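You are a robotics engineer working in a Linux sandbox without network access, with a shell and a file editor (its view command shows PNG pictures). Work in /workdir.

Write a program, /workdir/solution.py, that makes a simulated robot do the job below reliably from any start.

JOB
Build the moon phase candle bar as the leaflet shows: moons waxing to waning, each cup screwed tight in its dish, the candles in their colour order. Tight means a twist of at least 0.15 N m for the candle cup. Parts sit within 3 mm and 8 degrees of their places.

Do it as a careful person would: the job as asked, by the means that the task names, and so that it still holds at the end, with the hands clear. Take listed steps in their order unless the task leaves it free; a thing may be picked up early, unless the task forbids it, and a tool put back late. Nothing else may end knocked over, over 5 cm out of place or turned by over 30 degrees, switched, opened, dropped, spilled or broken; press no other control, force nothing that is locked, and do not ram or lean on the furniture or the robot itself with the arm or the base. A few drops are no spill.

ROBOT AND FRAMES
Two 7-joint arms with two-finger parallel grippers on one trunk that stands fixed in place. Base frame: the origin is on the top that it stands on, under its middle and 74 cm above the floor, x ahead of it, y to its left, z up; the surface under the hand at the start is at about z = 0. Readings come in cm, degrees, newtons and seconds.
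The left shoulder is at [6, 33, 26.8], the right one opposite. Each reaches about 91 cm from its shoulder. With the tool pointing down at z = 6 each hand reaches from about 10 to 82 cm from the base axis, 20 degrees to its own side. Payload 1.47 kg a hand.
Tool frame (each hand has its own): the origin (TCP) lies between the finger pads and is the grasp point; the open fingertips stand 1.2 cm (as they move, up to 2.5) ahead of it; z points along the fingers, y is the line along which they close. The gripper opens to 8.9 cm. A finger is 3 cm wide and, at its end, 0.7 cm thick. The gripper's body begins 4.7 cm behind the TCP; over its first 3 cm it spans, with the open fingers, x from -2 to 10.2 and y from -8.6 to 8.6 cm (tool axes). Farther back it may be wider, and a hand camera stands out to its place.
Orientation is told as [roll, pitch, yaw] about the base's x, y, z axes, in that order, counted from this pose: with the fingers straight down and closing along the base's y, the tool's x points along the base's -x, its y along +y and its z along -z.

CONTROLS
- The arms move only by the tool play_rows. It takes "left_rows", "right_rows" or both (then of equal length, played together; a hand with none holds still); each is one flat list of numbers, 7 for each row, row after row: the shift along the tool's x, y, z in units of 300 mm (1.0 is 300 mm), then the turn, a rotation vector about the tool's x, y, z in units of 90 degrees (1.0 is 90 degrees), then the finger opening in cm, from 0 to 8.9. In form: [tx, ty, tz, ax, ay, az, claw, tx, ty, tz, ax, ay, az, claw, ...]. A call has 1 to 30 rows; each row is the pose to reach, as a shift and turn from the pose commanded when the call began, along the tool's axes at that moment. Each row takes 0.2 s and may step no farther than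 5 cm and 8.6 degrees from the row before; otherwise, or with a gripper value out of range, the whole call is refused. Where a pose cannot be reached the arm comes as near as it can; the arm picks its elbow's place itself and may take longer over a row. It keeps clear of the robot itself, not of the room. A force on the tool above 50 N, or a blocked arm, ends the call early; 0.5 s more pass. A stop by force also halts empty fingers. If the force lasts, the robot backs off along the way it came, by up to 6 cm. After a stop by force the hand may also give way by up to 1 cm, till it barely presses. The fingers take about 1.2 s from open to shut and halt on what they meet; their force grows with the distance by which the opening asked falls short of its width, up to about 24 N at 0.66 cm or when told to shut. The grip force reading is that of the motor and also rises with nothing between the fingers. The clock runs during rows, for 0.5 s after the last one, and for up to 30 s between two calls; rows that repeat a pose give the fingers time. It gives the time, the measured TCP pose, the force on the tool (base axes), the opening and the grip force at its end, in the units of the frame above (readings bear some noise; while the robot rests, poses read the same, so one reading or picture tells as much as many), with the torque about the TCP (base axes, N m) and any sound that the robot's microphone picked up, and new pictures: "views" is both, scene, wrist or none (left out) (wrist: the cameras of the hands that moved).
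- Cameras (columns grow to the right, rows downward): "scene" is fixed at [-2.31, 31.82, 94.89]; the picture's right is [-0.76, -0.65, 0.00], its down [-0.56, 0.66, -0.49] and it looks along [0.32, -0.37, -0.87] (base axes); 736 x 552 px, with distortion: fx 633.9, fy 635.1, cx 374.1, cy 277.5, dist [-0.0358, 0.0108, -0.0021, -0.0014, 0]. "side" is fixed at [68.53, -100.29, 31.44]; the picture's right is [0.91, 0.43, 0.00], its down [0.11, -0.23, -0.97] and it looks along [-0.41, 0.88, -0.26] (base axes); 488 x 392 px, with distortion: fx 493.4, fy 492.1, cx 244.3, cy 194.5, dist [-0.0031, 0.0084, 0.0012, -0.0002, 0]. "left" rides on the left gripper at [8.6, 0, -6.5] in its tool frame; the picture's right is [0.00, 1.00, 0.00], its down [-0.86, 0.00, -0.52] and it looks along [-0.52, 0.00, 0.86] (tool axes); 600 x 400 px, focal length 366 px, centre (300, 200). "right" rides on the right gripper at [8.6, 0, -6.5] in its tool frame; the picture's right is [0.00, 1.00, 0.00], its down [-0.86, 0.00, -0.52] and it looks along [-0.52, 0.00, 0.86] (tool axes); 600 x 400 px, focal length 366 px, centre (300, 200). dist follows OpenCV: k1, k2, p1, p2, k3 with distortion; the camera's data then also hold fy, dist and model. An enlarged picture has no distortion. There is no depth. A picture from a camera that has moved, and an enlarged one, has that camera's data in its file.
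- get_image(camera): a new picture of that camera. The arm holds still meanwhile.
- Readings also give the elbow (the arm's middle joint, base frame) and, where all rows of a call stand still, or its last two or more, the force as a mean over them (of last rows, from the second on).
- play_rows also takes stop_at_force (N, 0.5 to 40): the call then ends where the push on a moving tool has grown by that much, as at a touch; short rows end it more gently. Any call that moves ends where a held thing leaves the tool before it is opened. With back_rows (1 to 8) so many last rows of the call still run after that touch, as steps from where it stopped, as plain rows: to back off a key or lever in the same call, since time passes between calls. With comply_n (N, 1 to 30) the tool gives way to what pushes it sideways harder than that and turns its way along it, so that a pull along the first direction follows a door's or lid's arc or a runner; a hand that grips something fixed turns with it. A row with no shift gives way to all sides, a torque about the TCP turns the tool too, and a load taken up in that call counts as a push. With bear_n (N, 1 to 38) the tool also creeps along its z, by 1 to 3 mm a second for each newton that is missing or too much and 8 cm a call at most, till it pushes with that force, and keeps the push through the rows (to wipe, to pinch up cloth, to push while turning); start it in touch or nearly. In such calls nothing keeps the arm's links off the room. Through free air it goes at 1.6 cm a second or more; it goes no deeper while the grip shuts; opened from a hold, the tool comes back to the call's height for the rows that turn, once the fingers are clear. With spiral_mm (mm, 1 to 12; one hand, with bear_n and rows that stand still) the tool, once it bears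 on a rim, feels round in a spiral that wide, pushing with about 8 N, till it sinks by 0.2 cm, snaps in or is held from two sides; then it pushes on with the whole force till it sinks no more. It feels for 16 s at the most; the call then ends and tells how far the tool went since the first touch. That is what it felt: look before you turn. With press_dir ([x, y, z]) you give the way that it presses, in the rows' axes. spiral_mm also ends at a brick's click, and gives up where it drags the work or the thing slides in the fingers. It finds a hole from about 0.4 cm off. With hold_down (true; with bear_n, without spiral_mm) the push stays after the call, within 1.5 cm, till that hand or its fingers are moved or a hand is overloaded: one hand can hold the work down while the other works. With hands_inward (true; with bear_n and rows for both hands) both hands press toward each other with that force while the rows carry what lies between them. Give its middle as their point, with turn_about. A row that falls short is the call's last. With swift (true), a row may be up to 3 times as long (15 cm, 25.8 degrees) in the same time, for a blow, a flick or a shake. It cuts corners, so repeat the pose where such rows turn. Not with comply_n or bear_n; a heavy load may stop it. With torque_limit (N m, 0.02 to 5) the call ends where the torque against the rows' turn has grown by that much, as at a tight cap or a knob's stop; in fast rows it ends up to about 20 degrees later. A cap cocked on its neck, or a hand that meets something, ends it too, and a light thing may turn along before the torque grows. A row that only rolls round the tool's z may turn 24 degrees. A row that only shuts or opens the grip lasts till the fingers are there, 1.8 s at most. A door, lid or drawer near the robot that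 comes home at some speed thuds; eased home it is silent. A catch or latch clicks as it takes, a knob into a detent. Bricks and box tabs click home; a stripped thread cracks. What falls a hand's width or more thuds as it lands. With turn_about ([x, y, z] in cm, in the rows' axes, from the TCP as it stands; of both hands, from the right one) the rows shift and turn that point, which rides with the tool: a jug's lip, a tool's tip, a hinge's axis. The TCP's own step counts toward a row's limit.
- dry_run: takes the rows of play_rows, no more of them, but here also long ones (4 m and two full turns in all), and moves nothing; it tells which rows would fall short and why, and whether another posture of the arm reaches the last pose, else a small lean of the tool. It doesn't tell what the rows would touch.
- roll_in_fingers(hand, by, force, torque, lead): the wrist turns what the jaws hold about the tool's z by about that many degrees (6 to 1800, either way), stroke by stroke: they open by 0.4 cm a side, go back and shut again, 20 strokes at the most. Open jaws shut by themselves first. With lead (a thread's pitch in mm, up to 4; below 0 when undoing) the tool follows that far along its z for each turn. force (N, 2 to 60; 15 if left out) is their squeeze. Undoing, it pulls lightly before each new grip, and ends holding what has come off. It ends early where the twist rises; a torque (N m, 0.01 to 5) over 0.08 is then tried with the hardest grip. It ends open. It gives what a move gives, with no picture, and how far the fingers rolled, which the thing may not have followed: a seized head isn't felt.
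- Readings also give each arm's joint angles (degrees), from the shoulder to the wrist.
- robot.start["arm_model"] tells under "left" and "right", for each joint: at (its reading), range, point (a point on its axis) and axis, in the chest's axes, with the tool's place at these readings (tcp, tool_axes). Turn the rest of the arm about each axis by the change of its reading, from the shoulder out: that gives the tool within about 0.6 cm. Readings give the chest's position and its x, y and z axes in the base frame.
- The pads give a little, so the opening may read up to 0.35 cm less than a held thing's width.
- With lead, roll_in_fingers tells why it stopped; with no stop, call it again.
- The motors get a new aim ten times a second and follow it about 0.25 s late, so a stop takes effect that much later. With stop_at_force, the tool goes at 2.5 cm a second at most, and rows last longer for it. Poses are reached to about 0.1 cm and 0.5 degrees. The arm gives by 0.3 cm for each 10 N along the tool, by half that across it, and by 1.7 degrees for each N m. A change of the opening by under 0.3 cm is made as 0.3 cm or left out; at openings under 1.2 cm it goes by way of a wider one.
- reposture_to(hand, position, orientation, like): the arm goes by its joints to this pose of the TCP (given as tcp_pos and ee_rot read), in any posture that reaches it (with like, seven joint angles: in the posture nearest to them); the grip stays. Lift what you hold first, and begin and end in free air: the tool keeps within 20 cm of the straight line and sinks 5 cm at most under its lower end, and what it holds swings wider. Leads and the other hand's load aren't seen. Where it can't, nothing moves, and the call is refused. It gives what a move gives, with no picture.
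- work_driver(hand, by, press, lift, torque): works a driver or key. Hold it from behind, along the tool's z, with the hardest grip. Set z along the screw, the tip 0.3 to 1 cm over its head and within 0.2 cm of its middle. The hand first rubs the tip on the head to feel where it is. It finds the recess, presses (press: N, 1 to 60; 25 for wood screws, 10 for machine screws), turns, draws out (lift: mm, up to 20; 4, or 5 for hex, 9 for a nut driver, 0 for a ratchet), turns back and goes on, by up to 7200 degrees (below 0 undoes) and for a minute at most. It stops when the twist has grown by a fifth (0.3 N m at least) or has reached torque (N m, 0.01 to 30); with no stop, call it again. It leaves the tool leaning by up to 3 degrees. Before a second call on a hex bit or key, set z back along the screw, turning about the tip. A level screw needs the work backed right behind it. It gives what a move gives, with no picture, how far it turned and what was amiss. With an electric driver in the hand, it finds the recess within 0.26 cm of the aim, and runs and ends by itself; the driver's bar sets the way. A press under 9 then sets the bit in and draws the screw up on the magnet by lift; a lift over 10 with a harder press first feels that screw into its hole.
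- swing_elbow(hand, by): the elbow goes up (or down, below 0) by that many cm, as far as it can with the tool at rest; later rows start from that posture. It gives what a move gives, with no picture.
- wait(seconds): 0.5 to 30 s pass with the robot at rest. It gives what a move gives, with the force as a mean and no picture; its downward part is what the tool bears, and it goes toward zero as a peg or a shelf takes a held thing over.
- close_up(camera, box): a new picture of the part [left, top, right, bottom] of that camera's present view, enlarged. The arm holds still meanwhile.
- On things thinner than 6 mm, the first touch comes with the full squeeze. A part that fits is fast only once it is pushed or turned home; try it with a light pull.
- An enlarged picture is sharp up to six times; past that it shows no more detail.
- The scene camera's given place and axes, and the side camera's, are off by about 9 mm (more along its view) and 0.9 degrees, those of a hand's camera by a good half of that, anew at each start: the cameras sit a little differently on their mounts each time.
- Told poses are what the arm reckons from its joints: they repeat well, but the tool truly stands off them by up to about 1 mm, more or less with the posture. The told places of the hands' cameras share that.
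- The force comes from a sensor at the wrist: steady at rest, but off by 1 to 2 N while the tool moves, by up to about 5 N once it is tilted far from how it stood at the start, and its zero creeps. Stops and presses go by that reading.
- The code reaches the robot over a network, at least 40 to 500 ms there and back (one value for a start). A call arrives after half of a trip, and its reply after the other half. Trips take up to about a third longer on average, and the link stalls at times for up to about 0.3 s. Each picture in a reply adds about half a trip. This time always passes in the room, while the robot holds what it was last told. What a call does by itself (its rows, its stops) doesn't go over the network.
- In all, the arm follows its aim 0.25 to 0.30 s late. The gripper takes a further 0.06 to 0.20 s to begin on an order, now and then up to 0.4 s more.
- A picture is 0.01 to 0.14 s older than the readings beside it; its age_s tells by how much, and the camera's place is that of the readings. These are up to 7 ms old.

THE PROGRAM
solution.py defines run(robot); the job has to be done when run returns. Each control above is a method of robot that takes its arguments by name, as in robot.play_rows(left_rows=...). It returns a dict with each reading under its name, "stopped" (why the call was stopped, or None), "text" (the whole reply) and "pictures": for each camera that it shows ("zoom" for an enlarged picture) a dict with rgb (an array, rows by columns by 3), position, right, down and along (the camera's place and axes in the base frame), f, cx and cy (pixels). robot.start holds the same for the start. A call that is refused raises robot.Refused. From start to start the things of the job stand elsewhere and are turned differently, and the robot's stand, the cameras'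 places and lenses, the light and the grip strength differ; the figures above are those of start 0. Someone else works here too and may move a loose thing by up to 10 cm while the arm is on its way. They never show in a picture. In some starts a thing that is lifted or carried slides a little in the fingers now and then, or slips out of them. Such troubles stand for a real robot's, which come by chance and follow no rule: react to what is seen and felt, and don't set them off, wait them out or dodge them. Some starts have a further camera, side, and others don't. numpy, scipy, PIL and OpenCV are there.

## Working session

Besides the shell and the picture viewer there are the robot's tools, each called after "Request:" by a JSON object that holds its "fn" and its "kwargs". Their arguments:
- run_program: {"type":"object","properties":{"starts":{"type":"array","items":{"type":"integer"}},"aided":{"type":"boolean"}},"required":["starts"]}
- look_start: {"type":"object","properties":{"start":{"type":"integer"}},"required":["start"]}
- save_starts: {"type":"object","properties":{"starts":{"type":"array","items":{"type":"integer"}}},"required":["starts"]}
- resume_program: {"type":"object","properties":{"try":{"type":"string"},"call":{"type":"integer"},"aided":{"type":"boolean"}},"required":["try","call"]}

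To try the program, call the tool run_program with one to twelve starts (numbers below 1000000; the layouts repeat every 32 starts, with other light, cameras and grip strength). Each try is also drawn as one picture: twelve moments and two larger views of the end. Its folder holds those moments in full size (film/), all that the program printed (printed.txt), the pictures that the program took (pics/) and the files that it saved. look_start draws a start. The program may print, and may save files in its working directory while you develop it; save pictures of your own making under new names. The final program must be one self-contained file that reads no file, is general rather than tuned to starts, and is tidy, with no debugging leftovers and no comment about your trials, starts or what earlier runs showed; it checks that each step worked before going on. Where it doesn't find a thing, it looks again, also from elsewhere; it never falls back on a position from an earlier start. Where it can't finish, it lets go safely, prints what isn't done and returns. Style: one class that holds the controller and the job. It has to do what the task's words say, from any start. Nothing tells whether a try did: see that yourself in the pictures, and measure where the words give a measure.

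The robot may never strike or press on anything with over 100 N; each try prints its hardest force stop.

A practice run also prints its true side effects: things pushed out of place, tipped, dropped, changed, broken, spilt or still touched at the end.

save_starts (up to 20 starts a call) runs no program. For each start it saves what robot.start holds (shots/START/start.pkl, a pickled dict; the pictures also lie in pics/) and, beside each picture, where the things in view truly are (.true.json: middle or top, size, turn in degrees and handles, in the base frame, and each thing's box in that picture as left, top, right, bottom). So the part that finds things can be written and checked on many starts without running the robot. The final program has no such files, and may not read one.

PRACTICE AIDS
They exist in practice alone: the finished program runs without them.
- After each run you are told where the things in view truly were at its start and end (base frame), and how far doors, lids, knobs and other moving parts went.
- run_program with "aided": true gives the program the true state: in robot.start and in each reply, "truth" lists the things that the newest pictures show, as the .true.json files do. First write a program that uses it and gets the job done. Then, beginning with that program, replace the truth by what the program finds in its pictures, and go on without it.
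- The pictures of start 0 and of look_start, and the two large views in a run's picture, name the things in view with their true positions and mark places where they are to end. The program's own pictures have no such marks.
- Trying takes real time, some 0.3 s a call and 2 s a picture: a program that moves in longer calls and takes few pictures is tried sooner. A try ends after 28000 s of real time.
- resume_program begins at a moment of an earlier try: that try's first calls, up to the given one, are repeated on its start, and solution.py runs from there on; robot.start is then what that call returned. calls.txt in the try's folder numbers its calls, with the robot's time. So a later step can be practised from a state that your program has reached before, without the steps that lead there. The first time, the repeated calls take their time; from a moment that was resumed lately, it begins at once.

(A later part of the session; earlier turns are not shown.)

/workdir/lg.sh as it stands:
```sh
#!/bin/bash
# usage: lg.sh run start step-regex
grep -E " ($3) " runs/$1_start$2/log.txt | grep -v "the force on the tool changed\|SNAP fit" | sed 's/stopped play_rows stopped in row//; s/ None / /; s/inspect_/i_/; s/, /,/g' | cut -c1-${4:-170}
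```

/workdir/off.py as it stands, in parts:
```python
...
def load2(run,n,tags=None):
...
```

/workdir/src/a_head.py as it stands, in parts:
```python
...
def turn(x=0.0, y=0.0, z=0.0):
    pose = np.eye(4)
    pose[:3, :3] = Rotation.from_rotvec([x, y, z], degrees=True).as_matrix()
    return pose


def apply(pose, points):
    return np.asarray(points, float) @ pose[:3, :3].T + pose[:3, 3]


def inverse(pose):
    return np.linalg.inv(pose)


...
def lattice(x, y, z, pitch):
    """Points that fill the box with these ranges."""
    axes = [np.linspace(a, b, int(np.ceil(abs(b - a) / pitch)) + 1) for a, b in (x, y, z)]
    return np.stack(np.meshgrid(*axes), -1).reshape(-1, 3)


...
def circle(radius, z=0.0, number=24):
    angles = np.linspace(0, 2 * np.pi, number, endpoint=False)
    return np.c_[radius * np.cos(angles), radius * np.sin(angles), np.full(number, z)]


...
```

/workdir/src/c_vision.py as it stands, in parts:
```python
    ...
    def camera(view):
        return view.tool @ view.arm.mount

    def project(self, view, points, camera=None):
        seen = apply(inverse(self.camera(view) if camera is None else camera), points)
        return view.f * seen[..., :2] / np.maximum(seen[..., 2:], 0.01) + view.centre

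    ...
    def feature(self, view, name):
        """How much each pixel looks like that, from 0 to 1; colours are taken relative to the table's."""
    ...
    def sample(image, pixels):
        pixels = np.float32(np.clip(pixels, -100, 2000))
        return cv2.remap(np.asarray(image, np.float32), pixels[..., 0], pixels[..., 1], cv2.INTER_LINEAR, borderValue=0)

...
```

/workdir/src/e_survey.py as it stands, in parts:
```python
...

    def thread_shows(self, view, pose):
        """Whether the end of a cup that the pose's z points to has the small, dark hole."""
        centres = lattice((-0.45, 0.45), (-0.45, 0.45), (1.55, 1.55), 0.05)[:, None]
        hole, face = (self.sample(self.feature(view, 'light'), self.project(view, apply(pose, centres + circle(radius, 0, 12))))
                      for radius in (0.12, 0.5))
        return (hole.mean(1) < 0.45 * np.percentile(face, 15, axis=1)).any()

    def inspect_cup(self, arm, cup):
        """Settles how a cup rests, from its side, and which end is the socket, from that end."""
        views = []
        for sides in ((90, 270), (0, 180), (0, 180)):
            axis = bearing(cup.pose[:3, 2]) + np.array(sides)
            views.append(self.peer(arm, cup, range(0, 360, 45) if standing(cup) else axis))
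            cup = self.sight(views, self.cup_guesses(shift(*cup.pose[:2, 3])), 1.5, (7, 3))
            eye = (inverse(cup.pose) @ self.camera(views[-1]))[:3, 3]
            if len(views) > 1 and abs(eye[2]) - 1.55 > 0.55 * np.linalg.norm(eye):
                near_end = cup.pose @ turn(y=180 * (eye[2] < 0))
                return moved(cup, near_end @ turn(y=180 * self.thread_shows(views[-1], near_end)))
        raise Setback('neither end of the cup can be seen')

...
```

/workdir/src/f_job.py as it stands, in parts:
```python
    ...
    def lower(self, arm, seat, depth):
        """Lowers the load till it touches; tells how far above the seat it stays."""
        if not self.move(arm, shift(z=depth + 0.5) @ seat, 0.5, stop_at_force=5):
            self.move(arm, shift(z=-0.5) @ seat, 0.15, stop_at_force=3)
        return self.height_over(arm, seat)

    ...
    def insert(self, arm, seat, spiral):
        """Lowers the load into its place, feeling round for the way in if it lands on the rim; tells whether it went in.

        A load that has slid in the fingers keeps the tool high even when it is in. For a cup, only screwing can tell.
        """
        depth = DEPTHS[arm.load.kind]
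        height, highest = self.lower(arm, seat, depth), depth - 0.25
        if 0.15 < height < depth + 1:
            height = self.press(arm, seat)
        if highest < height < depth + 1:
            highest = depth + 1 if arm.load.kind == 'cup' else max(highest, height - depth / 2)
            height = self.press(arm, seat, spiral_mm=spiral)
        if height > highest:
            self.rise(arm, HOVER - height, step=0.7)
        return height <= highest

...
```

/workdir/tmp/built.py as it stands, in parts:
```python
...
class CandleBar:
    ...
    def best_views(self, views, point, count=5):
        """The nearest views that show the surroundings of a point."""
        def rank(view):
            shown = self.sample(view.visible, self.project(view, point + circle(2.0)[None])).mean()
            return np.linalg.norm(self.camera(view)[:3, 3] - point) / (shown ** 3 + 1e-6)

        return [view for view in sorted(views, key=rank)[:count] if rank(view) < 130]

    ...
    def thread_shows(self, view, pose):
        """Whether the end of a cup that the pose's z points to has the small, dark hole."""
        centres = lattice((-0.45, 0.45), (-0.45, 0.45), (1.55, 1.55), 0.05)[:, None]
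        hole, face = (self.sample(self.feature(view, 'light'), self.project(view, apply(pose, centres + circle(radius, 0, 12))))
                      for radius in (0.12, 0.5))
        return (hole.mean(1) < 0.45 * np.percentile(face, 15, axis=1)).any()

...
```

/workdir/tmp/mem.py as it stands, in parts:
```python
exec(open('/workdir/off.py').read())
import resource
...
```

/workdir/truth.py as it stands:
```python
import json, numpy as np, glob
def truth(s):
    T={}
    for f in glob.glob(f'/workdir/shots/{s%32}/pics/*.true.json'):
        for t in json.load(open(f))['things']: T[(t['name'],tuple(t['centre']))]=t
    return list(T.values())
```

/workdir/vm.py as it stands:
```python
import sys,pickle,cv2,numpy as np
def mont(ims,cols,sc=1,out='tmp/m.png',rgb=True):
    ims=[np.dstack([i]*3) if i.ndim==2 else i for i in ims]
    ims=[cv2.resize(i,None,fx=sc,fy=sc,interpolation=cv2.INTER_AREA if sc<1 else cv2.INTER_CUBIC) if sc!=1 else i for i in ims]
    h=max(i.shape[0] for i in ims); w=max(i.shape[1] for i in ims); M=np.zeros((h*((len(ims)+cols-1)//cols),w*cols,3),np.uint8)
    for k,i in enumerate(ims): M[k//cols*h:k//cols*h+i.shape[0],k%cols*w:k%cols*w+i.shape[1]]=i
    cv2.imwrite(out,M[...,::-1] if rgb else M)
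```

```bash
cd /workdir && sed -i 's/grep -v "the force on the tool changed\\|SNAP fit"/grep -v "the force on the tool changed\\|SNAP fit\\|REFUSED"/' lg.sh; ./lg.sh 031 21 "cup0|cup3" 150 | grep -v "bar d\|stock\|vias\|SNAP" | awk '$1>=289' | head -70
```

```text
289 t508 cup0 sight i_cup cup [50.31,17.93,1.2] ax [0.48,0.88,0.0] d [-0.02,-0.12] score 0.85
289 t508 cup0 stage to [58.0,16.0,1.55] ax [0.0,0.0,1.0]
289 t508 cup0 take left cup cost 0.46 tilt -35.0 q [-5,26,5,110,31,67,43]
293 t514 cup0 sight take cup [50.28,17.91,1.2] ax [0.49,0.87,0.0] d [-0.03,-0.03] score 0.86
297 t524 cup0 held w 2.36
303 t535 cup0 lower -0.12 F [0.8,0.1,0.2]
308 t542 cup0 sight i_cup cup [58.13,15.84,1.55] ax [0.0,0.0,1.0] d [0.13,-0.16] score 0.87
310 t544 cup0 sight i_cup cup [58.16,15.89,1.55] ax [0.0,0.0,1.0] d [0.02,0.05] score 0.87
310 t544 cup0 stage to [60.0,28.0,1.2] ax [0.5,0.87,0.0]
310 t544 cup0 take left cup cost 0.45 tilt 55.0 q [-15,44,9,91,45,77,-136]
314 t562 cup0 sight failed 0.0
314 t562 cup0 SETBACK the cup is not where it was
347 t609 cup0 sight i_cup cup [64.64,16.44,1.55] ax [0.0,0.0,1.0] d [-0.21,0.02] score 0.85
349 t611 cup0 sight i_cup cup [64.61,16.42,1.55] ax [0.0,0.0,1.0] d [-0.03,-0.02] score 0.86
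349 t611 cup0 take left cup cost 0.0 tilt 0.0 q [16,34,0,90,0,56,1]
353 t616 cup0 sight take cup [64.65,16.32,1.55] ax [0.0,0.0,1.0] d [0.04,-0.1] score 0.84
357 t625 cup0 held w 2.32
364 t635 cup0 lower 0.03 F [-0.2,-0.2,0.9]
366 t698 cup0 ['fingers rolled: 990.0','strokes: 7'] [24.69,-0.18,6.44]
367 t722 cup0 stopped roll_in_fingers the twist at the wrist rose to the torque asked for [24.66,-0.11,6.43] F [0.3,-0.2,0.1] w 3.48
367 t722 cup0 ['fingers rolled: 122.0','strokes: 3'] [24.66,-0.11,6.43]
370 t726 cup0 shows ('cup',0) [0.78]
375 t735 cup3 sight i_cup cup [49.34,-39.99,1.2] ax [0.25,0.97,0.0] d [0.04,0.08] score 0.92
377 t742 cup3 sight i_cup cup [49.34,-39.99,1.2] ax [0.26,0.97,0.0] d [-0.0,-0.0] score 0.89
377 t742 cup3 stage to [56.0,-58.0,1.55] ax [0.0,0.0,1.0]
377 t742 cup3 take right cup cost 4.54 tilt -35.0 q [-35,14,5,127,40,57,46]
381 t747 cup3 sight take cup [49.3,-39.98,1.2] ax [-0.27,-0.96,-0.0] d [-0.03,0.01] score 0.86
385 t756 cup3 held w 2.4
392 t767 cup3 lower -0.08 F [-2.5,0.2,-0.2]
398 t776 cup3 sight i_cup cup [56.09,-58.04,1.55] ax [0.0,0.0,1.0] d [0.09,-0.04] score 0.88
400 t777 cup3 sight i_cup cup [56.01,-58.05,1.55] ax [0.0,0.0,1.0] d [-0.08,-0.01] score 0.88
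400 t777 cup3 take right cup cost 1.89 tilt 0.0 q [-27,25,0,105,0,51,3]
404 t780 cup3 sight take cup [55.93,-58.05,1.55] ax [0.0,0.0,1.0] d [-0.08,-0.01] score 0.75
408 t789 cup3 held w 2.32
419 t806 cup3 lower 0.07 F [0.3,-0.3,-1.9]
421 t864 cup3 stopped roll_in_fingers the arm has no room for the strokes [23.96,-30.39,6.6] F [0.4,0.3,-0.5] w 2.4
421 t864 cup3 ['fingers rolled: 483.0','strokes: 9'] [23.96,-30.39,6.6]
422 t889 cup3 stopped roll_in_fingers the arm has no room for the strokes [23.95,-30.39,6.59] F [0.5,0.5,-0.2] w 2.4
422 t889 cup3 ['fingers rolled: 2.0','strokes: 5'] [23.95,-30.39,6.59]
423 t916 cup3 stopped roll_in_fingers the arm has no room for the strokes [23.95,-30.39,6.58] F [0.3,0.3,-0.2] w 2.4
423 t916 cup3 ['fingers rolled: 2.0','strokes: 5'] [23.95,-30.39,6.58]
424 t942 cup3 stopped roll_in_fingers the arm has no room for the strokes [23.95,-30.39,6.56] F [0.3,0.5,-0.2] w 2.4
424 t942 cup3 ['fingers rolled: 2.0','strokes: 5'] [23.95,-30.39,6.56]
425 t969 cup3 stopped roll_in_fingers the arm has no room for the strokes [23.95,-30.39,6.55] F [0.2,0.5,-0.2] w 2.4
425 t969 cup3 ['fingers rolled: 2.0','strokes: 5'] [23.95,-30.39,6.55]
426 t996 cup3 stopped roll_in_fingers the arm has no room for the strokes [23.94,-30.39,6.56] F [0.4,0.2,-0.3] w 2.4
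426 t996 cup3 ['fingers rolled: 2.0','strokes: 5'] [23.94,-30.39,6.56]
431 t1007 cup3 SETBACK the cup neither tightens nor comes off
488 t1081 cup3 sight i_cup cup [10.79,-23.03,1.2] ax [0.91,0.41,0.0] d [0.11,-0.01] score 0.88
490 t1084 cup3 sight i_cup cup [10.63,-23.06,1.2] ax [0.93,0.38,0.0] d [-0.16,-0.03] score 0.86
490 t1084 cup3 stage to [14.0,-60.0,1.55] ax [0.0,0.0,1.0]
490 t1084 cup3 take right cup cost 4.77 tilt 55.0 q [-50,66,80,142,-34,94,-124]
497 t1099 cup3 sight take cup [10.82,-22.97,1.2] ax [0.93,0.36,0.0] d [0.19,0.1] score 0.83
501 t1108 cup3 held w 2.4
511 t1124 cup3 lower 0.13 F [1.2,0.6,-0.7]
515 t1129 cup3 sight i_cup cup [14.0,-60.22,1.55] ax [0.0,0.0,1.0] d [-0.0,-0.22] score 0.87
517 t1130 cup3 sight i_cup cup [14.01,-60.24,1.55] ax [0.0,0.0,1.0] d [0.01,-0.02] score 0.87
517 t1130 cup3 take right cup cost 1.91 tilt 0.0 q [-74,-26,0,163,0,43,1]
521 t1133 cup3 sight take cup [14.02,-60.16,1.55] ax [0.0,0.0,1.0] d [0.01,0.07] score 0.83
525 t1142 cup3 held w 2.4
534 t1153 cup3 lower 2.91 F [0.1,0.3,-0.3]
539 t1158 cup3 lower 2.83 F [0.4,0.2,-1.2]
544 t1164 cup3 lower 2.81 F [0.0,-0.3,0.5]
545 t1166 cup3 SETBACK the cup does not go into its place
545 t1166 cup3 put back
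553 t1179 cup3 lower -0.08 F [0.6,0.2,-0.9]
```

```bash
cd /workdir && for n in 11 12 13 14 15 16 18 20; do grep -h "rolled\|no room" runs/031_start$n/log.txt | sed "s/fingers rolled: //; s/strokes: //" | cut -c1-70 | tr '\n' '|'; echo; done; for n in 11 12 15 16 18; do echo == $n; ./lg.sh 031 $n "cup0|cup3" 140 | grep "SETB\|stage\|take \(l\|r\)\|i_cup\|failed\|BLOCK\|left the" | head -24; done
```

```text
449 t803 cup3 ['1010.0', '7'] [21.02, -14.45, 6.53]|450 t826 cup3 ['85.0', '3'] [20.98, -14.38, 6.42]|
217 t448 cup0 ['1000.0', '7'] [22.94, -11.68, 6.45]|218 t480 cup0 ['80.0', '4'] [22.97, -11.71, 6.49]|459 t947 cup3 ['1060.0', '7'] [23.93, -41.44, 6.53]|460 t970 cup3 ['62.0', '3'] [23.92, -41.51, 6.51]|
180 t338 cup0 ['990.0', '7'] [20.55, -15.78, 6.47]|181 t361 cup0 ['84.0', '3'] [20.57, -15.83, 6.42]|232 t504 cup3 ['1060.0', '7'] [21.49, -45.83, 6.52]|233 t527 cup3 ['41.0', '2'] [21.47, -45.73, 6.49]|
180 t338 cup0 ['1000.0', '7'] [22.02, 5.12, 6.43]|181 t361 cup0 ['85.0', '3'] [21.95, 5.12, 6.36]|233 t510 cup3 ['1060.0', '7'] [22.36, -24.76, 6.5]|234 t535 cup3 ['55.0', '2'] [22.44, -24.66, 6.47]|
191 t353 cup0 ['970.0', '6'] [24.46, 22.93, 6.53]|192 t378 cup0 ['119.0', '3'] [24.48, 22.99, 6.45]|337 t681 cup3 ['990.0', '7'] [25.42, -7.08, 6.41]|338 t706 cup3 ['127.0', '3'] [25.43, -7.07, 6.39]|
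262 t478 cup0 ['980.0', '7'] [21.58, 28.59, 6.42]|263 t503 cup0 ['123.0', '3'] [21.65, 28.55, 6.4]|324 t665 cup3 ['990.0', '7'] [21.14, -1.46, 6.29]|325 t690 cup3 ['124.0', '3'] [21.11, -1.46, 6.36]|
178 t335 cup0 ['1070.0', '7'] [25.35, 26.75, 6.5]|179 t356 cup0 ['10.0', '2'] [25.39, 26.77, 6.49]|
170 t370 cup0 ['990.0', '7'] [25.19, 0.06, 6.42]|171 t394 cup0 ['99.0', '3'] [25.2, 0.02, 6.37]|245 t614 cup3 ['1050.0', '7'] [24.55, -29.83, 6.47]|246 t636 cup3 ['45.0', '2'] [24.5, -29.79, 6.42]|
== 11
132 t212 cup0 sight i_cup cup [35.52,43.19,1.2] ax [-0.79,0.61,0.0] d [-0.12,-0.01] score 0.83
134 t214 cup0 sight i_cup cup [35.53,43.18,1.2] ax [-0.8,0.6,0.0] d [0.0,-0.01] score 0.85
134 t214 cup0 stage to [56.0,40.0,1.2] ax [0.5,0.87,0.0]
134 t214 cup0 take left cup cost 2.06 tilt -25.0 q [-3,1,-1,139,-19,60,-29]
151 t246 cup0 sight i_cup cup [56.33,39.66,1.2] ax [1.0,0.01,0.0] d [0.33,-0.34] score 0.88
153 t249 cup0 sight i_cup cup [56.19,39.75,1.2] ax [1.0,0.01,0.0] d [-0.14,0.1] score 0.88
153 t249 cup0 stage to [50.0,46.0,1.55] ax [0.0,0.0,1.0]
153 t249 cup0 take left cup cost 1.24 tilt 55.0 q [-19,29,1,163,-15,-67,-5]
174 t284 cup0 sight i_cup cup [49.92,45.95,1.55] ax [0.0,0.0,1.0] d [-0.08,-0.05] score 0.89
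176 t285 cup0 sight i_cup cup [49.98,45.93,1.55] ax [0.0,0.0,1.0] d [0.06,-0.02] score 0.88
178 t287 cup0 sight i_cup cup [49.92,45.91,1.55] ax [0.0,0.0,1.0] d [-0.06,-0.02] score 0.88
178 t287 cup0 SETBACK a pose is out of reach
211 t333 cup0 sight i_cup cup [49.88,45.93,1.55] ax [0.0,0.0,1.0] d [-0.08,-0.08] score 0.89
213 t335 cup0 sight i_cup cup [49.93,45.95,1.55] ax [0.0,0.0,1.0] d [0.05,0.02] score 0.88
215 t337 cup0 sight i_cup cup [49.95,45.93,1.55] ax [0.0,0.0,1.0] d [0.02,-0.01] score 0.88
215 t337 cup0 SETBACK a pose is out of reach
248 t386 cup0 sight i_cup cup [49.96,45.95,1.55] ax [0.0,0.0,1.0] d [-0.01,0.04] score 0.88
250 t388 cup0 sight i_cup cup [49.97,45.94,1.55] ax [0.0,0.0,1.0] d [0.01,-0.01] score 0.88
252 t389 cup0 sight i_cup cup [49.93,45.95,1.55] ax [0.0,0.0,1.0] d [-0.04,0.02] score 0.88
252 t389 cup0 SETBACK a pose is out of reach
285 t439 cup0 sight i_cup cup [50.01,45.89,1.55] ax [0.0,0.0,1.0] d [0.04,-0.0] score 0.87
287 t440 cup0 sight i_cup cup [49.96,45.92,1.55] ax [0.0,0.0,1.0] d [-0.06,0.03] score 0.87
289 t442 cup0 sight i_cup cup [49.94,45.91,1.55] ax [0.0,0.0,1.0] d [-0.02,-0.01] score 0.87
289 t442 cup0 SETBACK a pose is out of reach
== 12
128 t224 cup0 sight i_cup cup [48.71,10.97,1.2] ax [0.93,0.36,0.0] d [-0.21,-0.0] score 0.88
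132 t229 cup0 sight i_cup cup [48.76,10.86,1.2] ax [0.93,0.36,0.0] d [0.04,-0.11] score 0.86
132 t229 cup0 stage to [50.0,18.0,1.55] ax [0.0,0.0,1.0]
132 t229 cup0 take left cup cost 0.5 tilt -35.0 q [12,42,3,82,18,86,30]
155 t270 cup0 sight i_cup cup [50.2,17.87,1.55] ax [0.0,0.0,1.0] d [0.2,-0.13] score 0.87
157 t272 cup0 sight i_cup cup [50.22,17.88,1.55] ax [0.0,0.0,1.0] d [0.01,0.01] score 0.87
157 t272 cup0 stage to [58.0,14.0,1.2] ax [0.5,0.87,0.0]
157 t272 cup0 take left cup cost 0.63 tilt -35.0 q [18,50,0,65,1,99,3]
175 t317 cup0 sight i_cup cup [58.02,13.89,1.2] ax [0.51,0.86,0.0] d [0.02,-0.11] score 0.87
177 t320 cup0 sight i_cup cup [58.01,13.77,1.2] ax [0.52,0.85,0.0] d [-0.01,-0.13] score 0.86
177 t320 cup0 stage to [58.0,14.0,1.55] ax [0.0,0.0,1.0]
177 t320 cup0 take left cup cost 0.03 tilt -35.0 q [-1,41,6,85,28,74,50]
198 t357 cup0 sight i_cup cup [58.15,13.83,1.55] ax [0.0,0.0,1.0] d [0.15,-0.17] score 0.87
200 t359 cup0 sight i_cup cup [58.15,13.85,1.55] ax [0.0,0.0,1.0] d [-0.0,0.02] score 0.88
200 t359 cup0 take left cup cost 0.0 tilt 0.0 q [20,24,0,106,0,50,5]
227 t495 cup3 sight i_cup cup [47.33,-64.33,1.2] ax [1.0,-0.06,0.0] d [0.02,-0.2] score 0.88
229 t498 cup3 sight i_cup cup [47.19,-64.28,1.2] ax [1.0,-0.08,0.0] d [-0.14,0.05] score 0.87
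229 t498 cup3 stage to [60.0,-60.0,1.55] ax [0.0,0.0,1.0]
229 t498 cup3 take right cup cost 2.9 tilt -35.0 q [-27,59,-2,51,-12,102,-23]
248 t536 cup3 sight i_cup cup [59.97,-60.16,1.55] ax [0.0,0.0,1.0] d [-0.03,-0.16] score 0.86
250 t538 cup3 sight i_cup cup [59.99,-60.11,1.55] ax [0.0,0.0,1.0] d [0.02,0.05] score 0.86
252 t540 cup3 sight i_cup cup [59.99,-60.16,1.55] ax [0.0,0.0,1.0] d [-0.0,-0.05] score 0.86
252 t540 cup3 SETBACK a pose is out of reach
310 t640 cup3 sight i_cup cup [60.01,-60.13,1.55] ax [0.0,0.0,1.0] d [-0.08,-0.13] score 0.86
== 15
133 t198 cup0 sight i_cup cup [26.24,42.83,1.2] ax [0.25,0.97,0.0] d [-0.12,0.09] score 0.89
135 t201 cup0 sight i_cup cup [26.26,42.71,1.2] ax [0.22,0.97,0.0] d [0.02,-0.12] score 0.88
135 t201 cup0 stage to [50.0,40.0,1.55] ax [0.0,0.0,1.0]
135 t201 cup0 take left cup cost 4.18 tilt -25.0 q [-44,-11,0,153,15,61,23]
154 t238 cup0 sight i_cup cup [50.03,39.98,1.55] ax [0.0,0.0,1.0] d [0.03,-0.02] score 0.87
156 t239 cup0 sight i_cup cup [49.99,39.96,1.55] ax [0.0,0.0,1.0] d [-0.03,-0.02] score 0.88
158 t240 cup0 sight i_cup cup [49.99,39.99,1.55] ax [0.0,0.0,1.0] d [-0.0,0.03] score 0.87
167 t257 cup0 sight i_cup cup [50.17,39.98,1.55] ax [0.0,0.0,1.0] d [0.17,-0.02] score 0.87
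169 t258 cup0 sight i_cup cup [50.14,40.0,1.55] ax [0.0,0.0,1.0] d [-0.03,0.01] score 0.86
169 t258 cup0 take left cup cost 1.66 tilt 0.0 q [-9,6,0,132,0,43,6]
199 t387 cup3 sight i_cup cup [31.4,-38.36,1.2] ax [0.5,0.87,0.0] d [-0.0,0.19] score 0.83
201 t390 cup3 sight i_cup cup [31.42,-38.36,1.2] ax [0.5,0.87,0.0] d [0.02,-0.0] score 0.84
201 t390 cup3 stage to [52.0,-40.0,1.2] ax [0.87,0.5,0.0]
201 t390 cup3 take right cup cost 0.08 tilt 0.0 q [-12,-30,0,169,0,41,-72]
218 t432 cup3 sight i_cup cup [52.26,-39.9,1.2] ax [0.87,0.5,0.0] d [0.26,0.1] score 0.85
220 t435 cup3 sight i_cup cup [52.16,-40.07,1.2] ax [0.86,0.52,0.0] d [-0.1,-0.17] score 0.86
220 t435 cup3 stage to [54.0,-40.0,1.55] ax [0.0,0.0,1.0]
220 t435 cup3 take right cup cost 0.02 tilt -35.0 q [5,42,-3,80,-14,89,-24]
241 t470 cup3 sight i_cup cup [54.03,-40.02,1.55] ax [0.0,0.0,1.0] d [0.03,-0.02] score 0.87
243 t471 cup3 sight i_cup cup [54.05,-40.01,1.55] ax [0.0,0.0,1.0] d [0.02,0.01] score 0.86
243 t471 cup3 stage to [56.0,-40.0,1.2] ax [0.5,0.87,0.0]
243 t471 cup3 take right cup cost 0.02 tilt 55.0 q [3,28,-1,167,15,-70,5]
265 t517 cup3 sight i_cup cup [56.13,-40.04,1.2] ax [-0.51,0.86,0.0] d [0.13,-0.04] score 0.88
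267 t519 cup3 sight i_cup cup [56.16,-40.02,1.2] ax [-0.51,0.86,0.0] d [0.03,0.01] score 0.85
== 16
133 t190 cup0 sight i_cup cup [26.88,51.94,1.2] ax [0.26,0.96,0.0] d [0.01,0.09] score 0.9
135 t192 cup0 sight i_cup cup [26.85,51.84,1.2] ax [0.24,0.97,0.0] d [-0.03,-0.11] score 0.88
135 t192 cup0 stage to [34.0,56.0,1.55] ax [0.0,0.0,1.0]
135 t192 cup0 take left cup cost 8.31 tilt -35.0 q [117,17,-100,166,135,-26,136]
163 t244 cup0 sight i_cup cup [34.07,56.06,1.55] ax [0.0,0.0,1.0] d [0.07,0.06] score 0.86
165 t245 cup0 sight i_cup cup [34.07,56.04,1.55] ax [0.0,0.0,1.0] d [-0.0,-0.02] score 0.86
165 t245 cup0 stage to [52.0,60.0,1.2] ax [0.0,1.0,0.0]
165 t245 cup0 take left cup cost 1.47 tilt 55.0 q [-83,11,3,143,57,66,-154]
169 t256 cup0 sight failed 0.0
169 t256 cup0 SETBACK the cup is not where it was
201 t302 cup0 sight i_cup cup [25.48,57.52,1.55] ax [0.0,0.0,1.0] d [0.04,0.05] score 0.86
203 t304 cup0 sight i_cup cup [25.53,57.55,1.55] ax [0.0,0.0,1.0] d [0.05,0.03] score 0.86
203 t304 cup0 stage to [26.0,54.0,1.2] ax [0.87,0.5,0.0]
203 t304 cup0 take left cup cost 2.15 tilt 55.0 q [-92,20,3,129,36,78,-157]
220 t342 cup0 sight i_cup cup [25.96,53.69,1.2] ax [-0.87,0.5,0.0] d [-0.04,-0.31] score 0.9
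222 t345 cup0 sight i_cup cup [25.83,53.81,1.2] ax [-0.85,0.53,0.0] d [-0.13,0.12] score 0.88
222 t345 cup0 stage to [32.0,50.0,1.55] ax [0.0,0.0,1.0]
222 t345 cup0 take left cup cost 3.32 tilt -35.0 q [-80,-11,1,157,41,56,39]
240 t382 cup0 sight i_cup cup [32.07,50.08,1.55] ax [0.0,0.0,1.0] d [0.07,0.08] score 0.87
242 t384 cup0 sight i_cup cup [32.07,50.07,1.55] ax [0.0,0.0,1.0] d [-0.0,-0.01] score 0.87
242 t384 cup0 take left cup cost 2.28 tilt 0.0 q [-33,-20,0,158,0,41,-3]
273 t517 cup3 sight i_cup cup [33.69,-23.7,1.2] ax [0.78,0.63,0.0] d [-0.03,0.09] score 0.84
275 t519 cup3 sight i_cup cup [33.71,-23.71,1.2] ax [0.79,0.62,0.0] d [0.02,-0.02] score 0.85
275 t519 cup3 stage to [34.0,-28.0,1.55] ax [0.0,0.0,1.0]
== 18
132 t202 cup0 sight i_cup cup [21.59,59.36,1.2] ax [-0.58,0.81,0.0] d [0.0,-0.08] score 0.89
134 t205 cup0 sight i_cup cup [21.62,59.4,1.2] ax [-0.57,0.82,0.0] d [0.04,0.05] score 0.87
134 t205 cup0 stage to [30.0,58.0,1.55] ax [0.0,0.0,1.0]
134 t205 cup0 take left cup cost 3.16 tilt -35.0 q [-27,-15,-1,162,-49,50,-45]
156 t244 cup0 sight i_cup cup [30.06,58.03,1.55] ax [0.0,0.0,1.0] d [0.06,0.03] score 0.87
158 t245 cup0 sight i_cup cup [30.04,58.01,1.55] ax [0.0,0.0,1.0] d [-0.02,-0.02] score 0.87
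158 t245 cup0 take left cup cost 2.15 tilt 0.0 q [-46,-12,0,152,0,41,-1]
188 t367 cup3 sight i_cup cup [11.17,-10.57,1.2] ax [-0.54,0.84,0.0] d [-0.04,0.03] score 0.83
190 t369 cup3 sight i_cup cup [11.19,-10.57,1.2] ax [-0.55,0.84,0.0] d [0.02,0.01] score 0.84
192 t370 cup3 sight i_cup cup [11.11,-10.56,1.2] ax [-0.49,0.87,0.0] d [-0.08,0.01] score 0.83
200 t385 cup3 sight i_cup cup [11.06,-10.52,1.2] ax [-0.51,0.86,0.0] d [-0.15,0.09] score 0.85
202 t389 cup3 sight i_cup cup [11.07,-10.51,1.2] ax [-0.51,0.86,0.0] d [0.01,0.01] score 0.84
204 t390 cup3 sight i_cup cup [11.07,-10.51,1.2] ax [-0.51,0.86,0.0] d [0.0,0.0] score 0.83
204 t390 cup3 SETBACK neither end of the cup can be seen
233 t432 cup3 sight i_cup cup [11.23,-10.73,1.2] ax [-0.54,0.84,0.0] d [-0.0,-0.14] score 0.83
235 t434 cup3 sight i_cup cup [11.06,-10.67,1.2] ax [-0.54,0.84,0.0] d [-0.17,0.06] score 0.84
237 t436 cup3 sight i_cup cup [11.08,-10.68,1.2] ax [-0.54,0.84,0.0] d [0.03,-0.01] score 0.84
244 t450 cup3 sight i_cup cup [11.16,-10.68,1.2] ax [-0.55,0.83,0.0] d [-0.08,-0.09] score 0.85
246 t453 cup3 sight i_cup cup [11.1,-10.57,1.2] ax [-0.53,0.85,0.0] d [-0.05,0.11] score 0.83
248 t455 cup3 sight i_cup cup [11.11,-10.56,1.2] ax [-0.53,0.85,0.0] d [0.0,0.0] score 0.83
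248 t455 cup3 SETBACK neither end of the cup can be seen
277 t496 cup3 sight i_cup cup [11.26,-10.7,1.2] ax [-0.54,0.84,0.0] d [0.01,-0.2] score 0.83
279 t499 cup3 sight i_cup cup [11.18,-10.64,1.2] ax [-0.58,0.82,0.0] d [-0.08,0.06] score 0.84
281 t500 cup3 sight i_cup cup [11.11,-10.68,1.2] ax [-0.54,0.84,0.0] d [-0.07,-0.04] score 0.84
```

```bash
cd /workdir && cat > tmp/d.py <<'EOF'
exec(open('/workdir/off.py').read())
ims=[]; DATA=[]
for n in (11,12,13,14,15,16,18,19,20,21):
    c,V=load2('031',n,('peer',))
    for v in V:
        if v.found is None or not isinstance(v.found,tuple) or v.found[0]!='cup': continue
        P=v.found[2]; eye=(inverse(P)@c.camera(v))[:3,3]
        cosang=(abs(eye[2])-1.55)/np.linalg.norm(eye)
        near=P@turn(y=180*(eye[2]<0))
        DATA.append((n,v.n,c,v,near,cosang))
def crop(c,v,near):
    u=c.project(v,near[:3,3]); f=v.f/np.linalg.norm(c.camera(v)[:3,3]-near[:3,3]); r=2.3*f
    M=np.float32([[50/r,0,50-50/r*u[0]],[0,50/r,50-50/r*u[1]]]); return cv2.warpAffine(v.rgb,M,(100,100),flags=cv2.INTER_CUBIC)
if __name__=='__main__':
  for st in (1,0):
    ims=[]
    for n,k,c,v,near,ca in DATA:
        if (abs(near[2,2])>.7)!=st or ca<0.45: continue
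        im=crop(c,v,near); cv2.putText(im,'%d/%d %s'%(n,k,'T' if c.thread_shows(v,near) else ''),(1,10),0,.36,(255,255,255),1); cv2.putText(im,'%.2f'%ca,(1,97),0,.36,(255,255,255),1); ims.append(im)
    ims=ims[:60]
    while len(ims)%12: ims.append(ims[0]*0)
    cv2.imwrite('tmp/m%d.png'%st,np.vstack([np.hstack(ims[i:i+12]) for i in range(0,len(ims),12)])[...,::-1])
EOF
python tmp/d.py
```

```text
(no output)
```

View /workdir/tmp/m1.png

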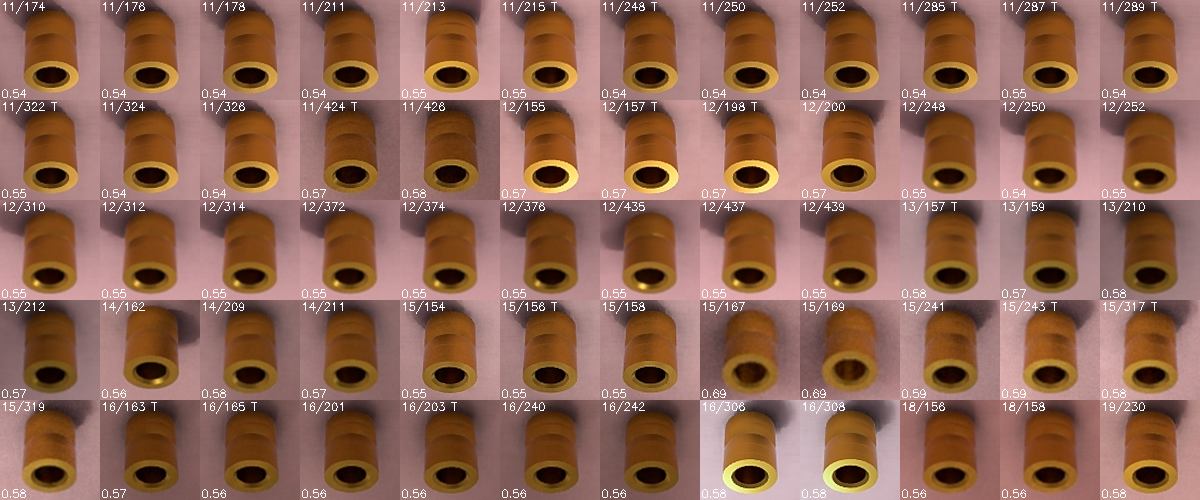

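View /workdir/tmp/m0.png

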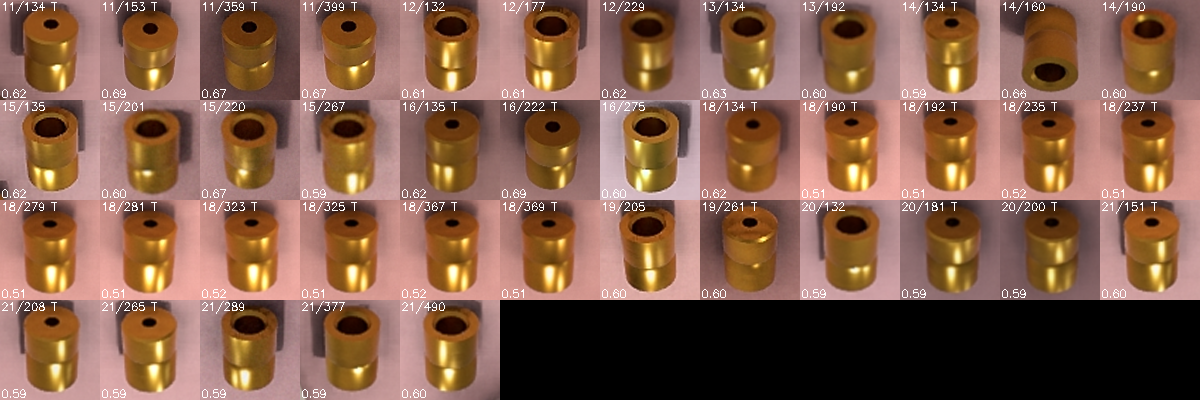

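```bash
cd /workdir && cat > tmp/e.py <<'EOF'
exec(open('/workdir/tmp/d.py').read().split("if __name__")[0])
def ratio(c,view,pose):
    centres = lattice((-0.3, 0.3), (-0.3, 0.3), (1.55, 1.55), 0.05)[:, None]
    inner, face = (np.median(c.sample(c.feature(view, 'light'), c.project(view, apply(pose, centres + circle(radius)))), 1) for radius in (0.52, 0.97))
    return (inner/face).min()
R=[(ratio(c,v,near),n,k,ca,abs(near[2,2])>.7,crop(c,v,near)) for n,k,c,v,near,ca in DATA if ca>0.3]
for n in range(12):
    c,V=load2('025',n,('peer',))
    for v in V:
        if v.found is None or not isinstance(v.found,tuple) or v.found[0]!='cup': continue
        P=v.found[2]; eye=(inverse(P)@c.camera(v))[:3,3]; ca=(abs(eye[2])-1.55)/np.linalg.norm(eye); near=P@turn(y=180*(eye[2]<0))
        if ca>0.3: R.append((ratio(c,v,near),n,v.n,ca,abs(near[2,2])>.7,crop(c,v,near)))
R.sort(key=lambda r:r[0]); print(np.array([r[0] for r in R]))
i=np.searchsorted([r[0] for r in R],0.68); ims=[]
for r in R[i-12:i+12]:
    im=r[5]; cv2.putText(im,'%d/%d'%r[1:3],(1,10),0,.36,(255,255,255),1); cv2.putText(im,'r%.2f c%.2f'%(r[0],r[3]),(1,97),0,.36,(255,255,255),1); ims.append(im)
cv2.imwrite('tmp/m.png',np.vstack([np.hstack(ims[i:i+12]) for i in range(0,len(ims),12)])[...,::-1])
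EOF
python tmp/e.py
```

```text
[0.06 0.06 0.06 0.06 0.06 0.06 0.06 0.06 0.06 0.06 0.06 0.06 0.06 0.06 0.06 0.07 0.07 0.07 0.07 0.07 0.07 0.07 0.07 0.07 0.07 0.07 0.07 0.07 0.07 0.08 0.08 0.09 0.09 0.09 0.09 0.09 0.09 0.09 0.09
 0.09 0.09 0.1  0.1  0.1  0.1  0.1  0.1  0.1  0.1  0.1  0.1  0.1  0.11 0.11 0.11 0.11 0.11 0.11 0.11 0.12 0.12 0.12 0.12 0.12 0.12 0.12 0.13 0.13 0.13 0.13 0.14 0.14 0.14 0.14 0.14 0.15 0.15 0.15
 0.15 0.16 0.16 0.17 0.17 0.17 0.17 0.18 0.2  0.2  0.21 0.22 0.22 0.22 0.23 0.23 0.24 0.26 0.26 0.4  0.73 0.75 0.75 0.75 0.75 0.75 0.76 0.76 0.77 0.77 0.77 0.77 0.78 0.78 0.78 0.78 0.79 0.79 0.8
 0.81 0.81 0.81 0.81 0.82 0.82 0.83 0.83 0.83 0.84 0.84 0.84 0.84 0.84 0.85 0.85 0.85 0.85 0.85 0.85 0.86 0.86 0.86 0.86 0.89 0.89 0.89 0.9  0.9  0.9  0.92 0.93 0.95]
```

View /workdir/tmp/m.png

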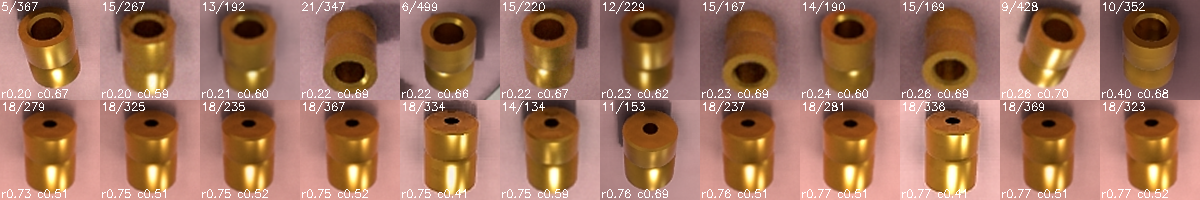

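```bash
cd /workdir && python - <<'EOF'
e=open('src/e_survey.py').read()
old=e[e.index("    def thread_shows"):e.index("    def inspect_cup")]
new='''    def thread_shows(self, view, pose):
        """Whether the end of a cup that the pose's z points to has only the small hole, not the wide, dark socket."""
        centres = lattice((-0.3, 0.3), (-0.3, 0.3), (1.55, 1.55), 0.05)[:, None]
        inner, face = (np.median(self.sample(self.feature(view, 'light'), self.project(view, apply(pose, centres + circle(radius)))), 1)
                       for radius in (0.52, 0.97))
        return (inner > 0.56 * face).all()

'''
e=e.replace(old,new).replace("> 0.55 * np.linalg.norm(eye)","> 0.38 * np.linalg.norm(eye)"); open('src/e_survey.py','w').write(e)
EOF
grep -H "left the tool\|not in the hand" runs/025_start*/log.txt runs/031_start*/log.txt | sed 's/runs.//; s/.log.txt//; s/stopped //g; s/the held thing left the tool; the//' | cut -c1-130; echo; for k in moon dish cup candle; do echo $k lifts $(grep -h "$k. held" runs/025_start*/log.txt runs/031_start*/log.txt | wc -l); grep -h "$k. lower\|$k. press" runs/031_start*/log.txt | awk '{printf "%s%s ", ($4=="lower"?"| ":($5=="{}"?"p":"s")), ($4=="lower"?$5:($5=="{}"?$6:$7))}'; echo;  grep -h "$k. shows" runs/031_start*/log.txt | sed 's/.*) //' | tr '\n' ' '; echo; done; grep -h "review shows" runs/031_start*/log.txt | cut -d' ' -f5- | head -12;  grep -h "sight failed" runs/025_start*/log.txt runs/031_start*/log.txt | cut -d' ' -f3,6 | tr '\n' ';'
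```

```text
025_start1:385 t842 cup0 play_rows in row 10 (left hand):  comma [58.06, 52.01, 8.66] F [0.2, 0.7, -0.6] w 1.6
025_start1:385 t842 cup0 SETBACK the cup is not in the hand
025_start1:531 t1136 cup1 SETBACK the cup is not in the hand
025_start10:242 t492 dish2 play_rows in row 6 (right hand):  comma [8.81, -44.05, 6.48] F [0.1, 0.3, 0.1] w 4.35
025_start10:242 t492 dish2 SETBACK the dish is not in the hand
025_start10:358 t725 cup0 SETBACK the cup is not in the hand
025_start10:448 t996 cup1 SETBACK the cup is not in the hand
025_start10:515 t1113 cup1 SETBACK the cup is not in the hand
025_start11:306 t525 dish0 SETBACK the dish is not in the hand
025_start11:343 t583 dish0 reposture_to (left hand):  commanded pose  [14.69, 43.9, 9.9] F [-0.2, 0.3, 0.6] w 4.36
025_start2:400 t814 dish1 play_rows in row 7 (right hand):  comma [20.42, -35.71, 7.05] F [0.3, 0.5, 0.4] w 4.37
025_start2:400 t814 dish1 SETBACK the dish is not in the hand
025_start2:468 t952 dish3 SETBACK the dish is not in the hand
025_start5:280 t444 dish1 play_rows in row 10 (left hand):  comma [9.88, -9.69, 9.56] F [0.1, -0.1, 0.1] w 4.08
025_start5:280 t444 dish1 SETBACK the dish is not in the hand
025_start7:370 t643 cup0 SETBACK the cup is not in the hand
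025_start7:404 t699 cup0 SETBACK the cup is not in the hand
025_start7:442 t758 cup0 play_rows in row 6 (left hand):  comman [2.77, 12.14, 6.51] F [-0.1, 0.3, 0.0] w 1.6
025_start7:442 t758 cup0 SETBACK the cup is not in the hand
025_start7:452 t774 cup1 play_rows in row 3 (left hand):  comman [18.11, -2.57, 5.7] F [-0.2, -0.1, -0.5] w 1.12
025_start7:452 t774 cup1 SETBACK the cup is not in the hand
025_start7:485 t819 cup1 SETBACK the cup is not in the hand
031_start19:123 t183 dish3 reposture_to (right hand):  commanded pose [20.51, -39.55, 12.06] F [-0.6, 0.6, 0.0] w 4.4
031_start19:289 t550 cup3 play_rows in row 6 (right hand):  comma [6.2, -61.69, 6.88] F [-0.7, 0.7, 0.1] w 1.32
031_start19:289 t550 cup3 SETBACK the cup is not in the hand

moon lifts 108
| 0.92 p0.9 s0.03 | 0.83 p0.81 | 0.93 p0.91 s-0.01 | 0.82 p-0.03 | 0.48 p0.48 | 0.79 p-0.04 | 0.92 p0.15 | 0.84 p-0.01 | 0.92 p0.0 | -0.05 
[0.88] [0.87] [0.82] [0.85] [0.88] [0.87] [0.86] [0.86] [0.9] [0.89] 
dish lifts 70
| 1.15 p0.3 | 0.04 | 0.4 p0.08 | -0.05 | 0.24 p0.04 | 0.44 p0.0 | 0.05 | 1.01 p-0.01 | 0.03 | 1.15 p1.08 s-0.0 | 1.12 p0.27 | 1.1 p0.05 | 1.1 p0.26 | 1.05 p0.01 | 1.07 p0.03 | 1.21 p1.18 s0.82 | 1.05 p0.04 | 1.14 p0.42 | 0.96 p-0.07 | 0.03 
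[0.92] [0.91] [0.81] [0.87] [0.81] [0.87] [0.83] [0.74] [0.91] [0.79] [0.9] [0.82] [0.89] [0.82] [0.81] [0.13] [0.46] [0.82] [0.84] [0.83] [0.87] 
cup lifts 101
| -0.01 | -0.02 | 0.06 | 0.03 | 0.02 | -0.1 | 0.13 | -0.14 | -0.04 | -0.2 | 0.02 | 0.17 | 0.47 p-0.05 | -0.21 | -0.0 | -0.08 | 0.44 p0.01 | -0.15 | -0.0 | -0.2 | 0.01 | -0.01 | -0.14 | 0.34 | -0.19 | -0.03 | -0.06 | 0.25 | 0.01 | -0.03 | -0.08 | -0.03 | -0.29 | 0.02 | -0.09 | -0.01 | -0.12 | 0.79 p0.77 s0.67 | 0.62 p0.61 s0.57 | 0.59 p0.57 s0.56 | -0.23 | -0.04 | 0.33 p-0.0 | 0.05 | -0.09 | 0.05 | -0.01 | -0.12 | 0.03 | -0.08 | 0.07 | 0.13 | 2.91 | 2.83 | 2.81 | -0.08 
[0.76] [0.77] [0.73] [0.81] [0.82] [0.81] [0.8] [0.84] [0.66] [0.75] [0.69] [0.76] [0.78] [0.65] [0.74] [0.78] 
candle lifts 17
| 1.3 p0.02 | 1.53 p1.47 s-0.2 | 1.22 p-0.04 | -0.02 | 0.03 | 0.02 | 1.29 p0.3 | 1.32 p0.01 | 0.02 | 1.56 p1.08 | 0.03 | -0.0 | 0.01 | 1.37 p0.27 
[0.88] [0.76] [0.91] [0.75] [0.92] [0.77] [0.91] [0.68] [0.86] [0.66] [0.86] [0.76] [0.77] [0.89] 
('candle', 3) [0.0, 0.56, 0.94, 0.9, 0.0, 0.9, 0.95, 0.0]
('moon', 3) [0.0, 0.75, 0.87, 0.77, 0.82, 0.17, 0.95, 0.93]
('candle', 0) [0.15, 0.0, 0.0, 0.68, 0.71, 0.0, 0.0, 0.84]
('moon', 3) [0.62, 0.8, 0.77, 0.79, 0.88, 0.0, 0.95, 0.91]
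('candle', 3) [0.96, 0.81, 0.78, 0.0, 0.12, 0.9, 0.92, 0.0]
('candle', 0) [0.0, 0.0, 0.12, 0.7, 0.88, 0.0, 0.0, 0.86]
('moon', 3) [0.33, 0.85, 0.8, 0.79, 0.85, 0.0, 0.92, 0.9]
('candle', 3) [0.92, 0.84, 0.0, 0.0, 0.58, 0.88, 0.22, 0.0]
('moon', 3) [0.92, 0.74, 0.84, 0.74, 0.82, 0.05, 0.9, 0.92]
('candle', 3) [0.0, 0.56, 0.68, 0.9, 0.0, 0.9, 0.96, 0.0]
('candle', 0) [0.0, 0.0, 0.0, 0.55, 0.44, 0.0, 0.0, 0.86]
('moon', 3) [0.93, 0.75, 0.85, 0.76, 0.53, 0.6, 0.91, 0.91]
cup0 0.0;cup0 0.0;
```

```bash
cd /workdir && python - <<'EOF'
f=open('src/f_job.py').read()
f=f.replace("""        height, highest = self.lower(arm, seat, depth), depth - 0.25
""","""        height, highest = self.lower(arm, seat, depth), 0.65 * depth
""").replace("else max(highest, height - depth / 2)","else max(depth - 0.25, height - depth / 2)")
open('src/f_job.py','w').write(f)
EOF
cat > tmp/f.py <<'EOF'
exec(open('/workdir/off.py').read())
ims=[]
for run,n,call in (('025',10,242),('025',11,306),('025',11,343),('025',2,400),('025',2,468),('025',5,280),('031',19,123)):
    c,V=load2(run,n)
    def dishes(vs):
        d={}
        for v in vs:
            for t in v.truth or []:
                if 'dish' in str(t.get('name')): d[tuple(np.round(t['middle'],0))]=t
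        return d
    before=dishes([v for v in V if call-45<v.n<call-3]); A=[v for v in V if call<v.n<call+32]; after=dishes(A)
    new=[t for k,t in after.items() if k not in before]
    print(run,n,call,[(t['middle'],t.get('size')) for t in new], 'gone',[k for k in before if k not in after])
    for t in new[:1]:
        p=np.array(t['middle'],float)
        for v in c.best_views(A,p,2):
            u=c.project(v,p); f=v.f/np.linalg.norm(c.camera(v)[:3,3]-p); r=6*f
            M=np.float32([[75/r,0,75-75/r*u[0]],[0,75/r,75-75/r*u[1]]]); im=cv2.warpAffine(v.rgb,M,(150,150),flags=cv2.INTER_CUBIC); cv2.putText(im,'%d/%d'%(n,call),(1,10),0,.4,(255,255,255),1); ims.append(im)
while len(ims)%6: ims.append(ims[0]*0)
cv2.imwrite('tmp/m.png',np.vstack([np.hstack(ims[i:i+6]) for i in range(0,len(ims),6)])[...,::-1])
EOF
python tmp/f.py; for a in "1 531" "10 358" "10 448" "10 515" "7 370" "7 404" "7 485" "11 306" "2 468"; do set -- $a; grep -B4 "^$2 .*SETBACK" runs/025_start$1/log.txt | grep "take\|sight\|stopped" | cut -c1-130 | sed "s/^/$1: /"; done
```

```text
1: 525 t1124 cup1 take left cup None cost 3.24 tilt 0.0 q [-8, 9, 0, 127, 0, 44, 7]
1: 528 t1128 cup1 sight cup None [52.13, 39.83, 1.55] d [-0.08, 0.09] score 0.42
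10: 352 t711 cup0 sight cup None [46.44, 1.48, 1.2] d [0.31, -0.08] score 0.74
10: 352 t711 cup0 take right cup None cost 3.26 tilt -45.0 q [66, 16, -7, 131, -72, 43, -48]
10: 355 t718 cup0 sight cup None [46.45, 1.5, 1.2] d [0.0, 0.02] score 0.74
10: 442 t983 cup1 take left cup None cost 0.15 tilt 0.0 q [81, 9, 0, 127, 0, 44, 21]
10: 445 t989 cup1 sight cup None [13.46, -14.31, 1.55] d [0.17, -1.26] score 0.48
10: 508 t1093 cup1 take left cup None cost 0.65 tilt 0.0 q [81, 9, 0, 127, 0, 44, 36]
10: 512 t1106 cup1 sight cup None [13.52, -14.06, 1.55] d [0.37, -0.7] score 0.5
7: 362 t622 cup0 take left cup None cost 1.55 tilt -20.0 q [81, -32, -2, 167, 16, 60, 40]
7: 367 t637 cup0 sight cup None [2.57, 12.86, 1.55] d [0.41, -0.46] score 0.61
7: 397 t676 cup0 take left cup None cost 1.55 tilt -20.0 q [82, -32, -2, 166, 16, 60, 40]
7: 401 t693 cup0 sight cup None [2.41, 12.66, 1.55] d [0.35, -0.5] score 0.6
7: 479 t806 cup1 take right cup None cost 0.39 tilt 0.0 q [69, -17, 0, 156, 0, 41, 69]
7: 482 t813 cup1 sight cup None [17.96, -2.69, 1.55] d [0.15, -0.05] score 0.75
11: 296 t506 moon6 stopped play_rows stopped in row 3 (right hand): it sank and bears again, or is held fro [27.18, -14.61, 6.47] F [-
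11: 299 t509 dish0 take left dish None cost 2.67 tilt -20.0 q [-113, -88, 68, 164, 61, 113, -24]
11: 303 t518 dish0 sight dish None [20.32, 39.09, 0.0] d [-0.04, -0.08] score 0.86
2: 462 t940 dish3 take left dish None cost 0.01 tilt 0.0 q [60, 11, 0, 127, 0, 42, -15]
2: 465 t945 dish3 sight dish None [29.78, -7.72, 0.0] d [0.03, -0.07] score 0.87Traceback (most recent call last):
  File "/workdir/tmp/f.py", line 11, in <module>
    before=dishes([v for v in V if call-45<v.n<call-3]); A=[v for v in V if call<v.n<call+32]; after=dishes(A)
  File "/workdir/tmp/f.py", line 9, in dishes
    if 'dish' in str(t.get('name')): d[tuple(np.round(t['middle'],0))]=t
                                                      ~^^^^^^^^^^
KeyError: 'middle'
```

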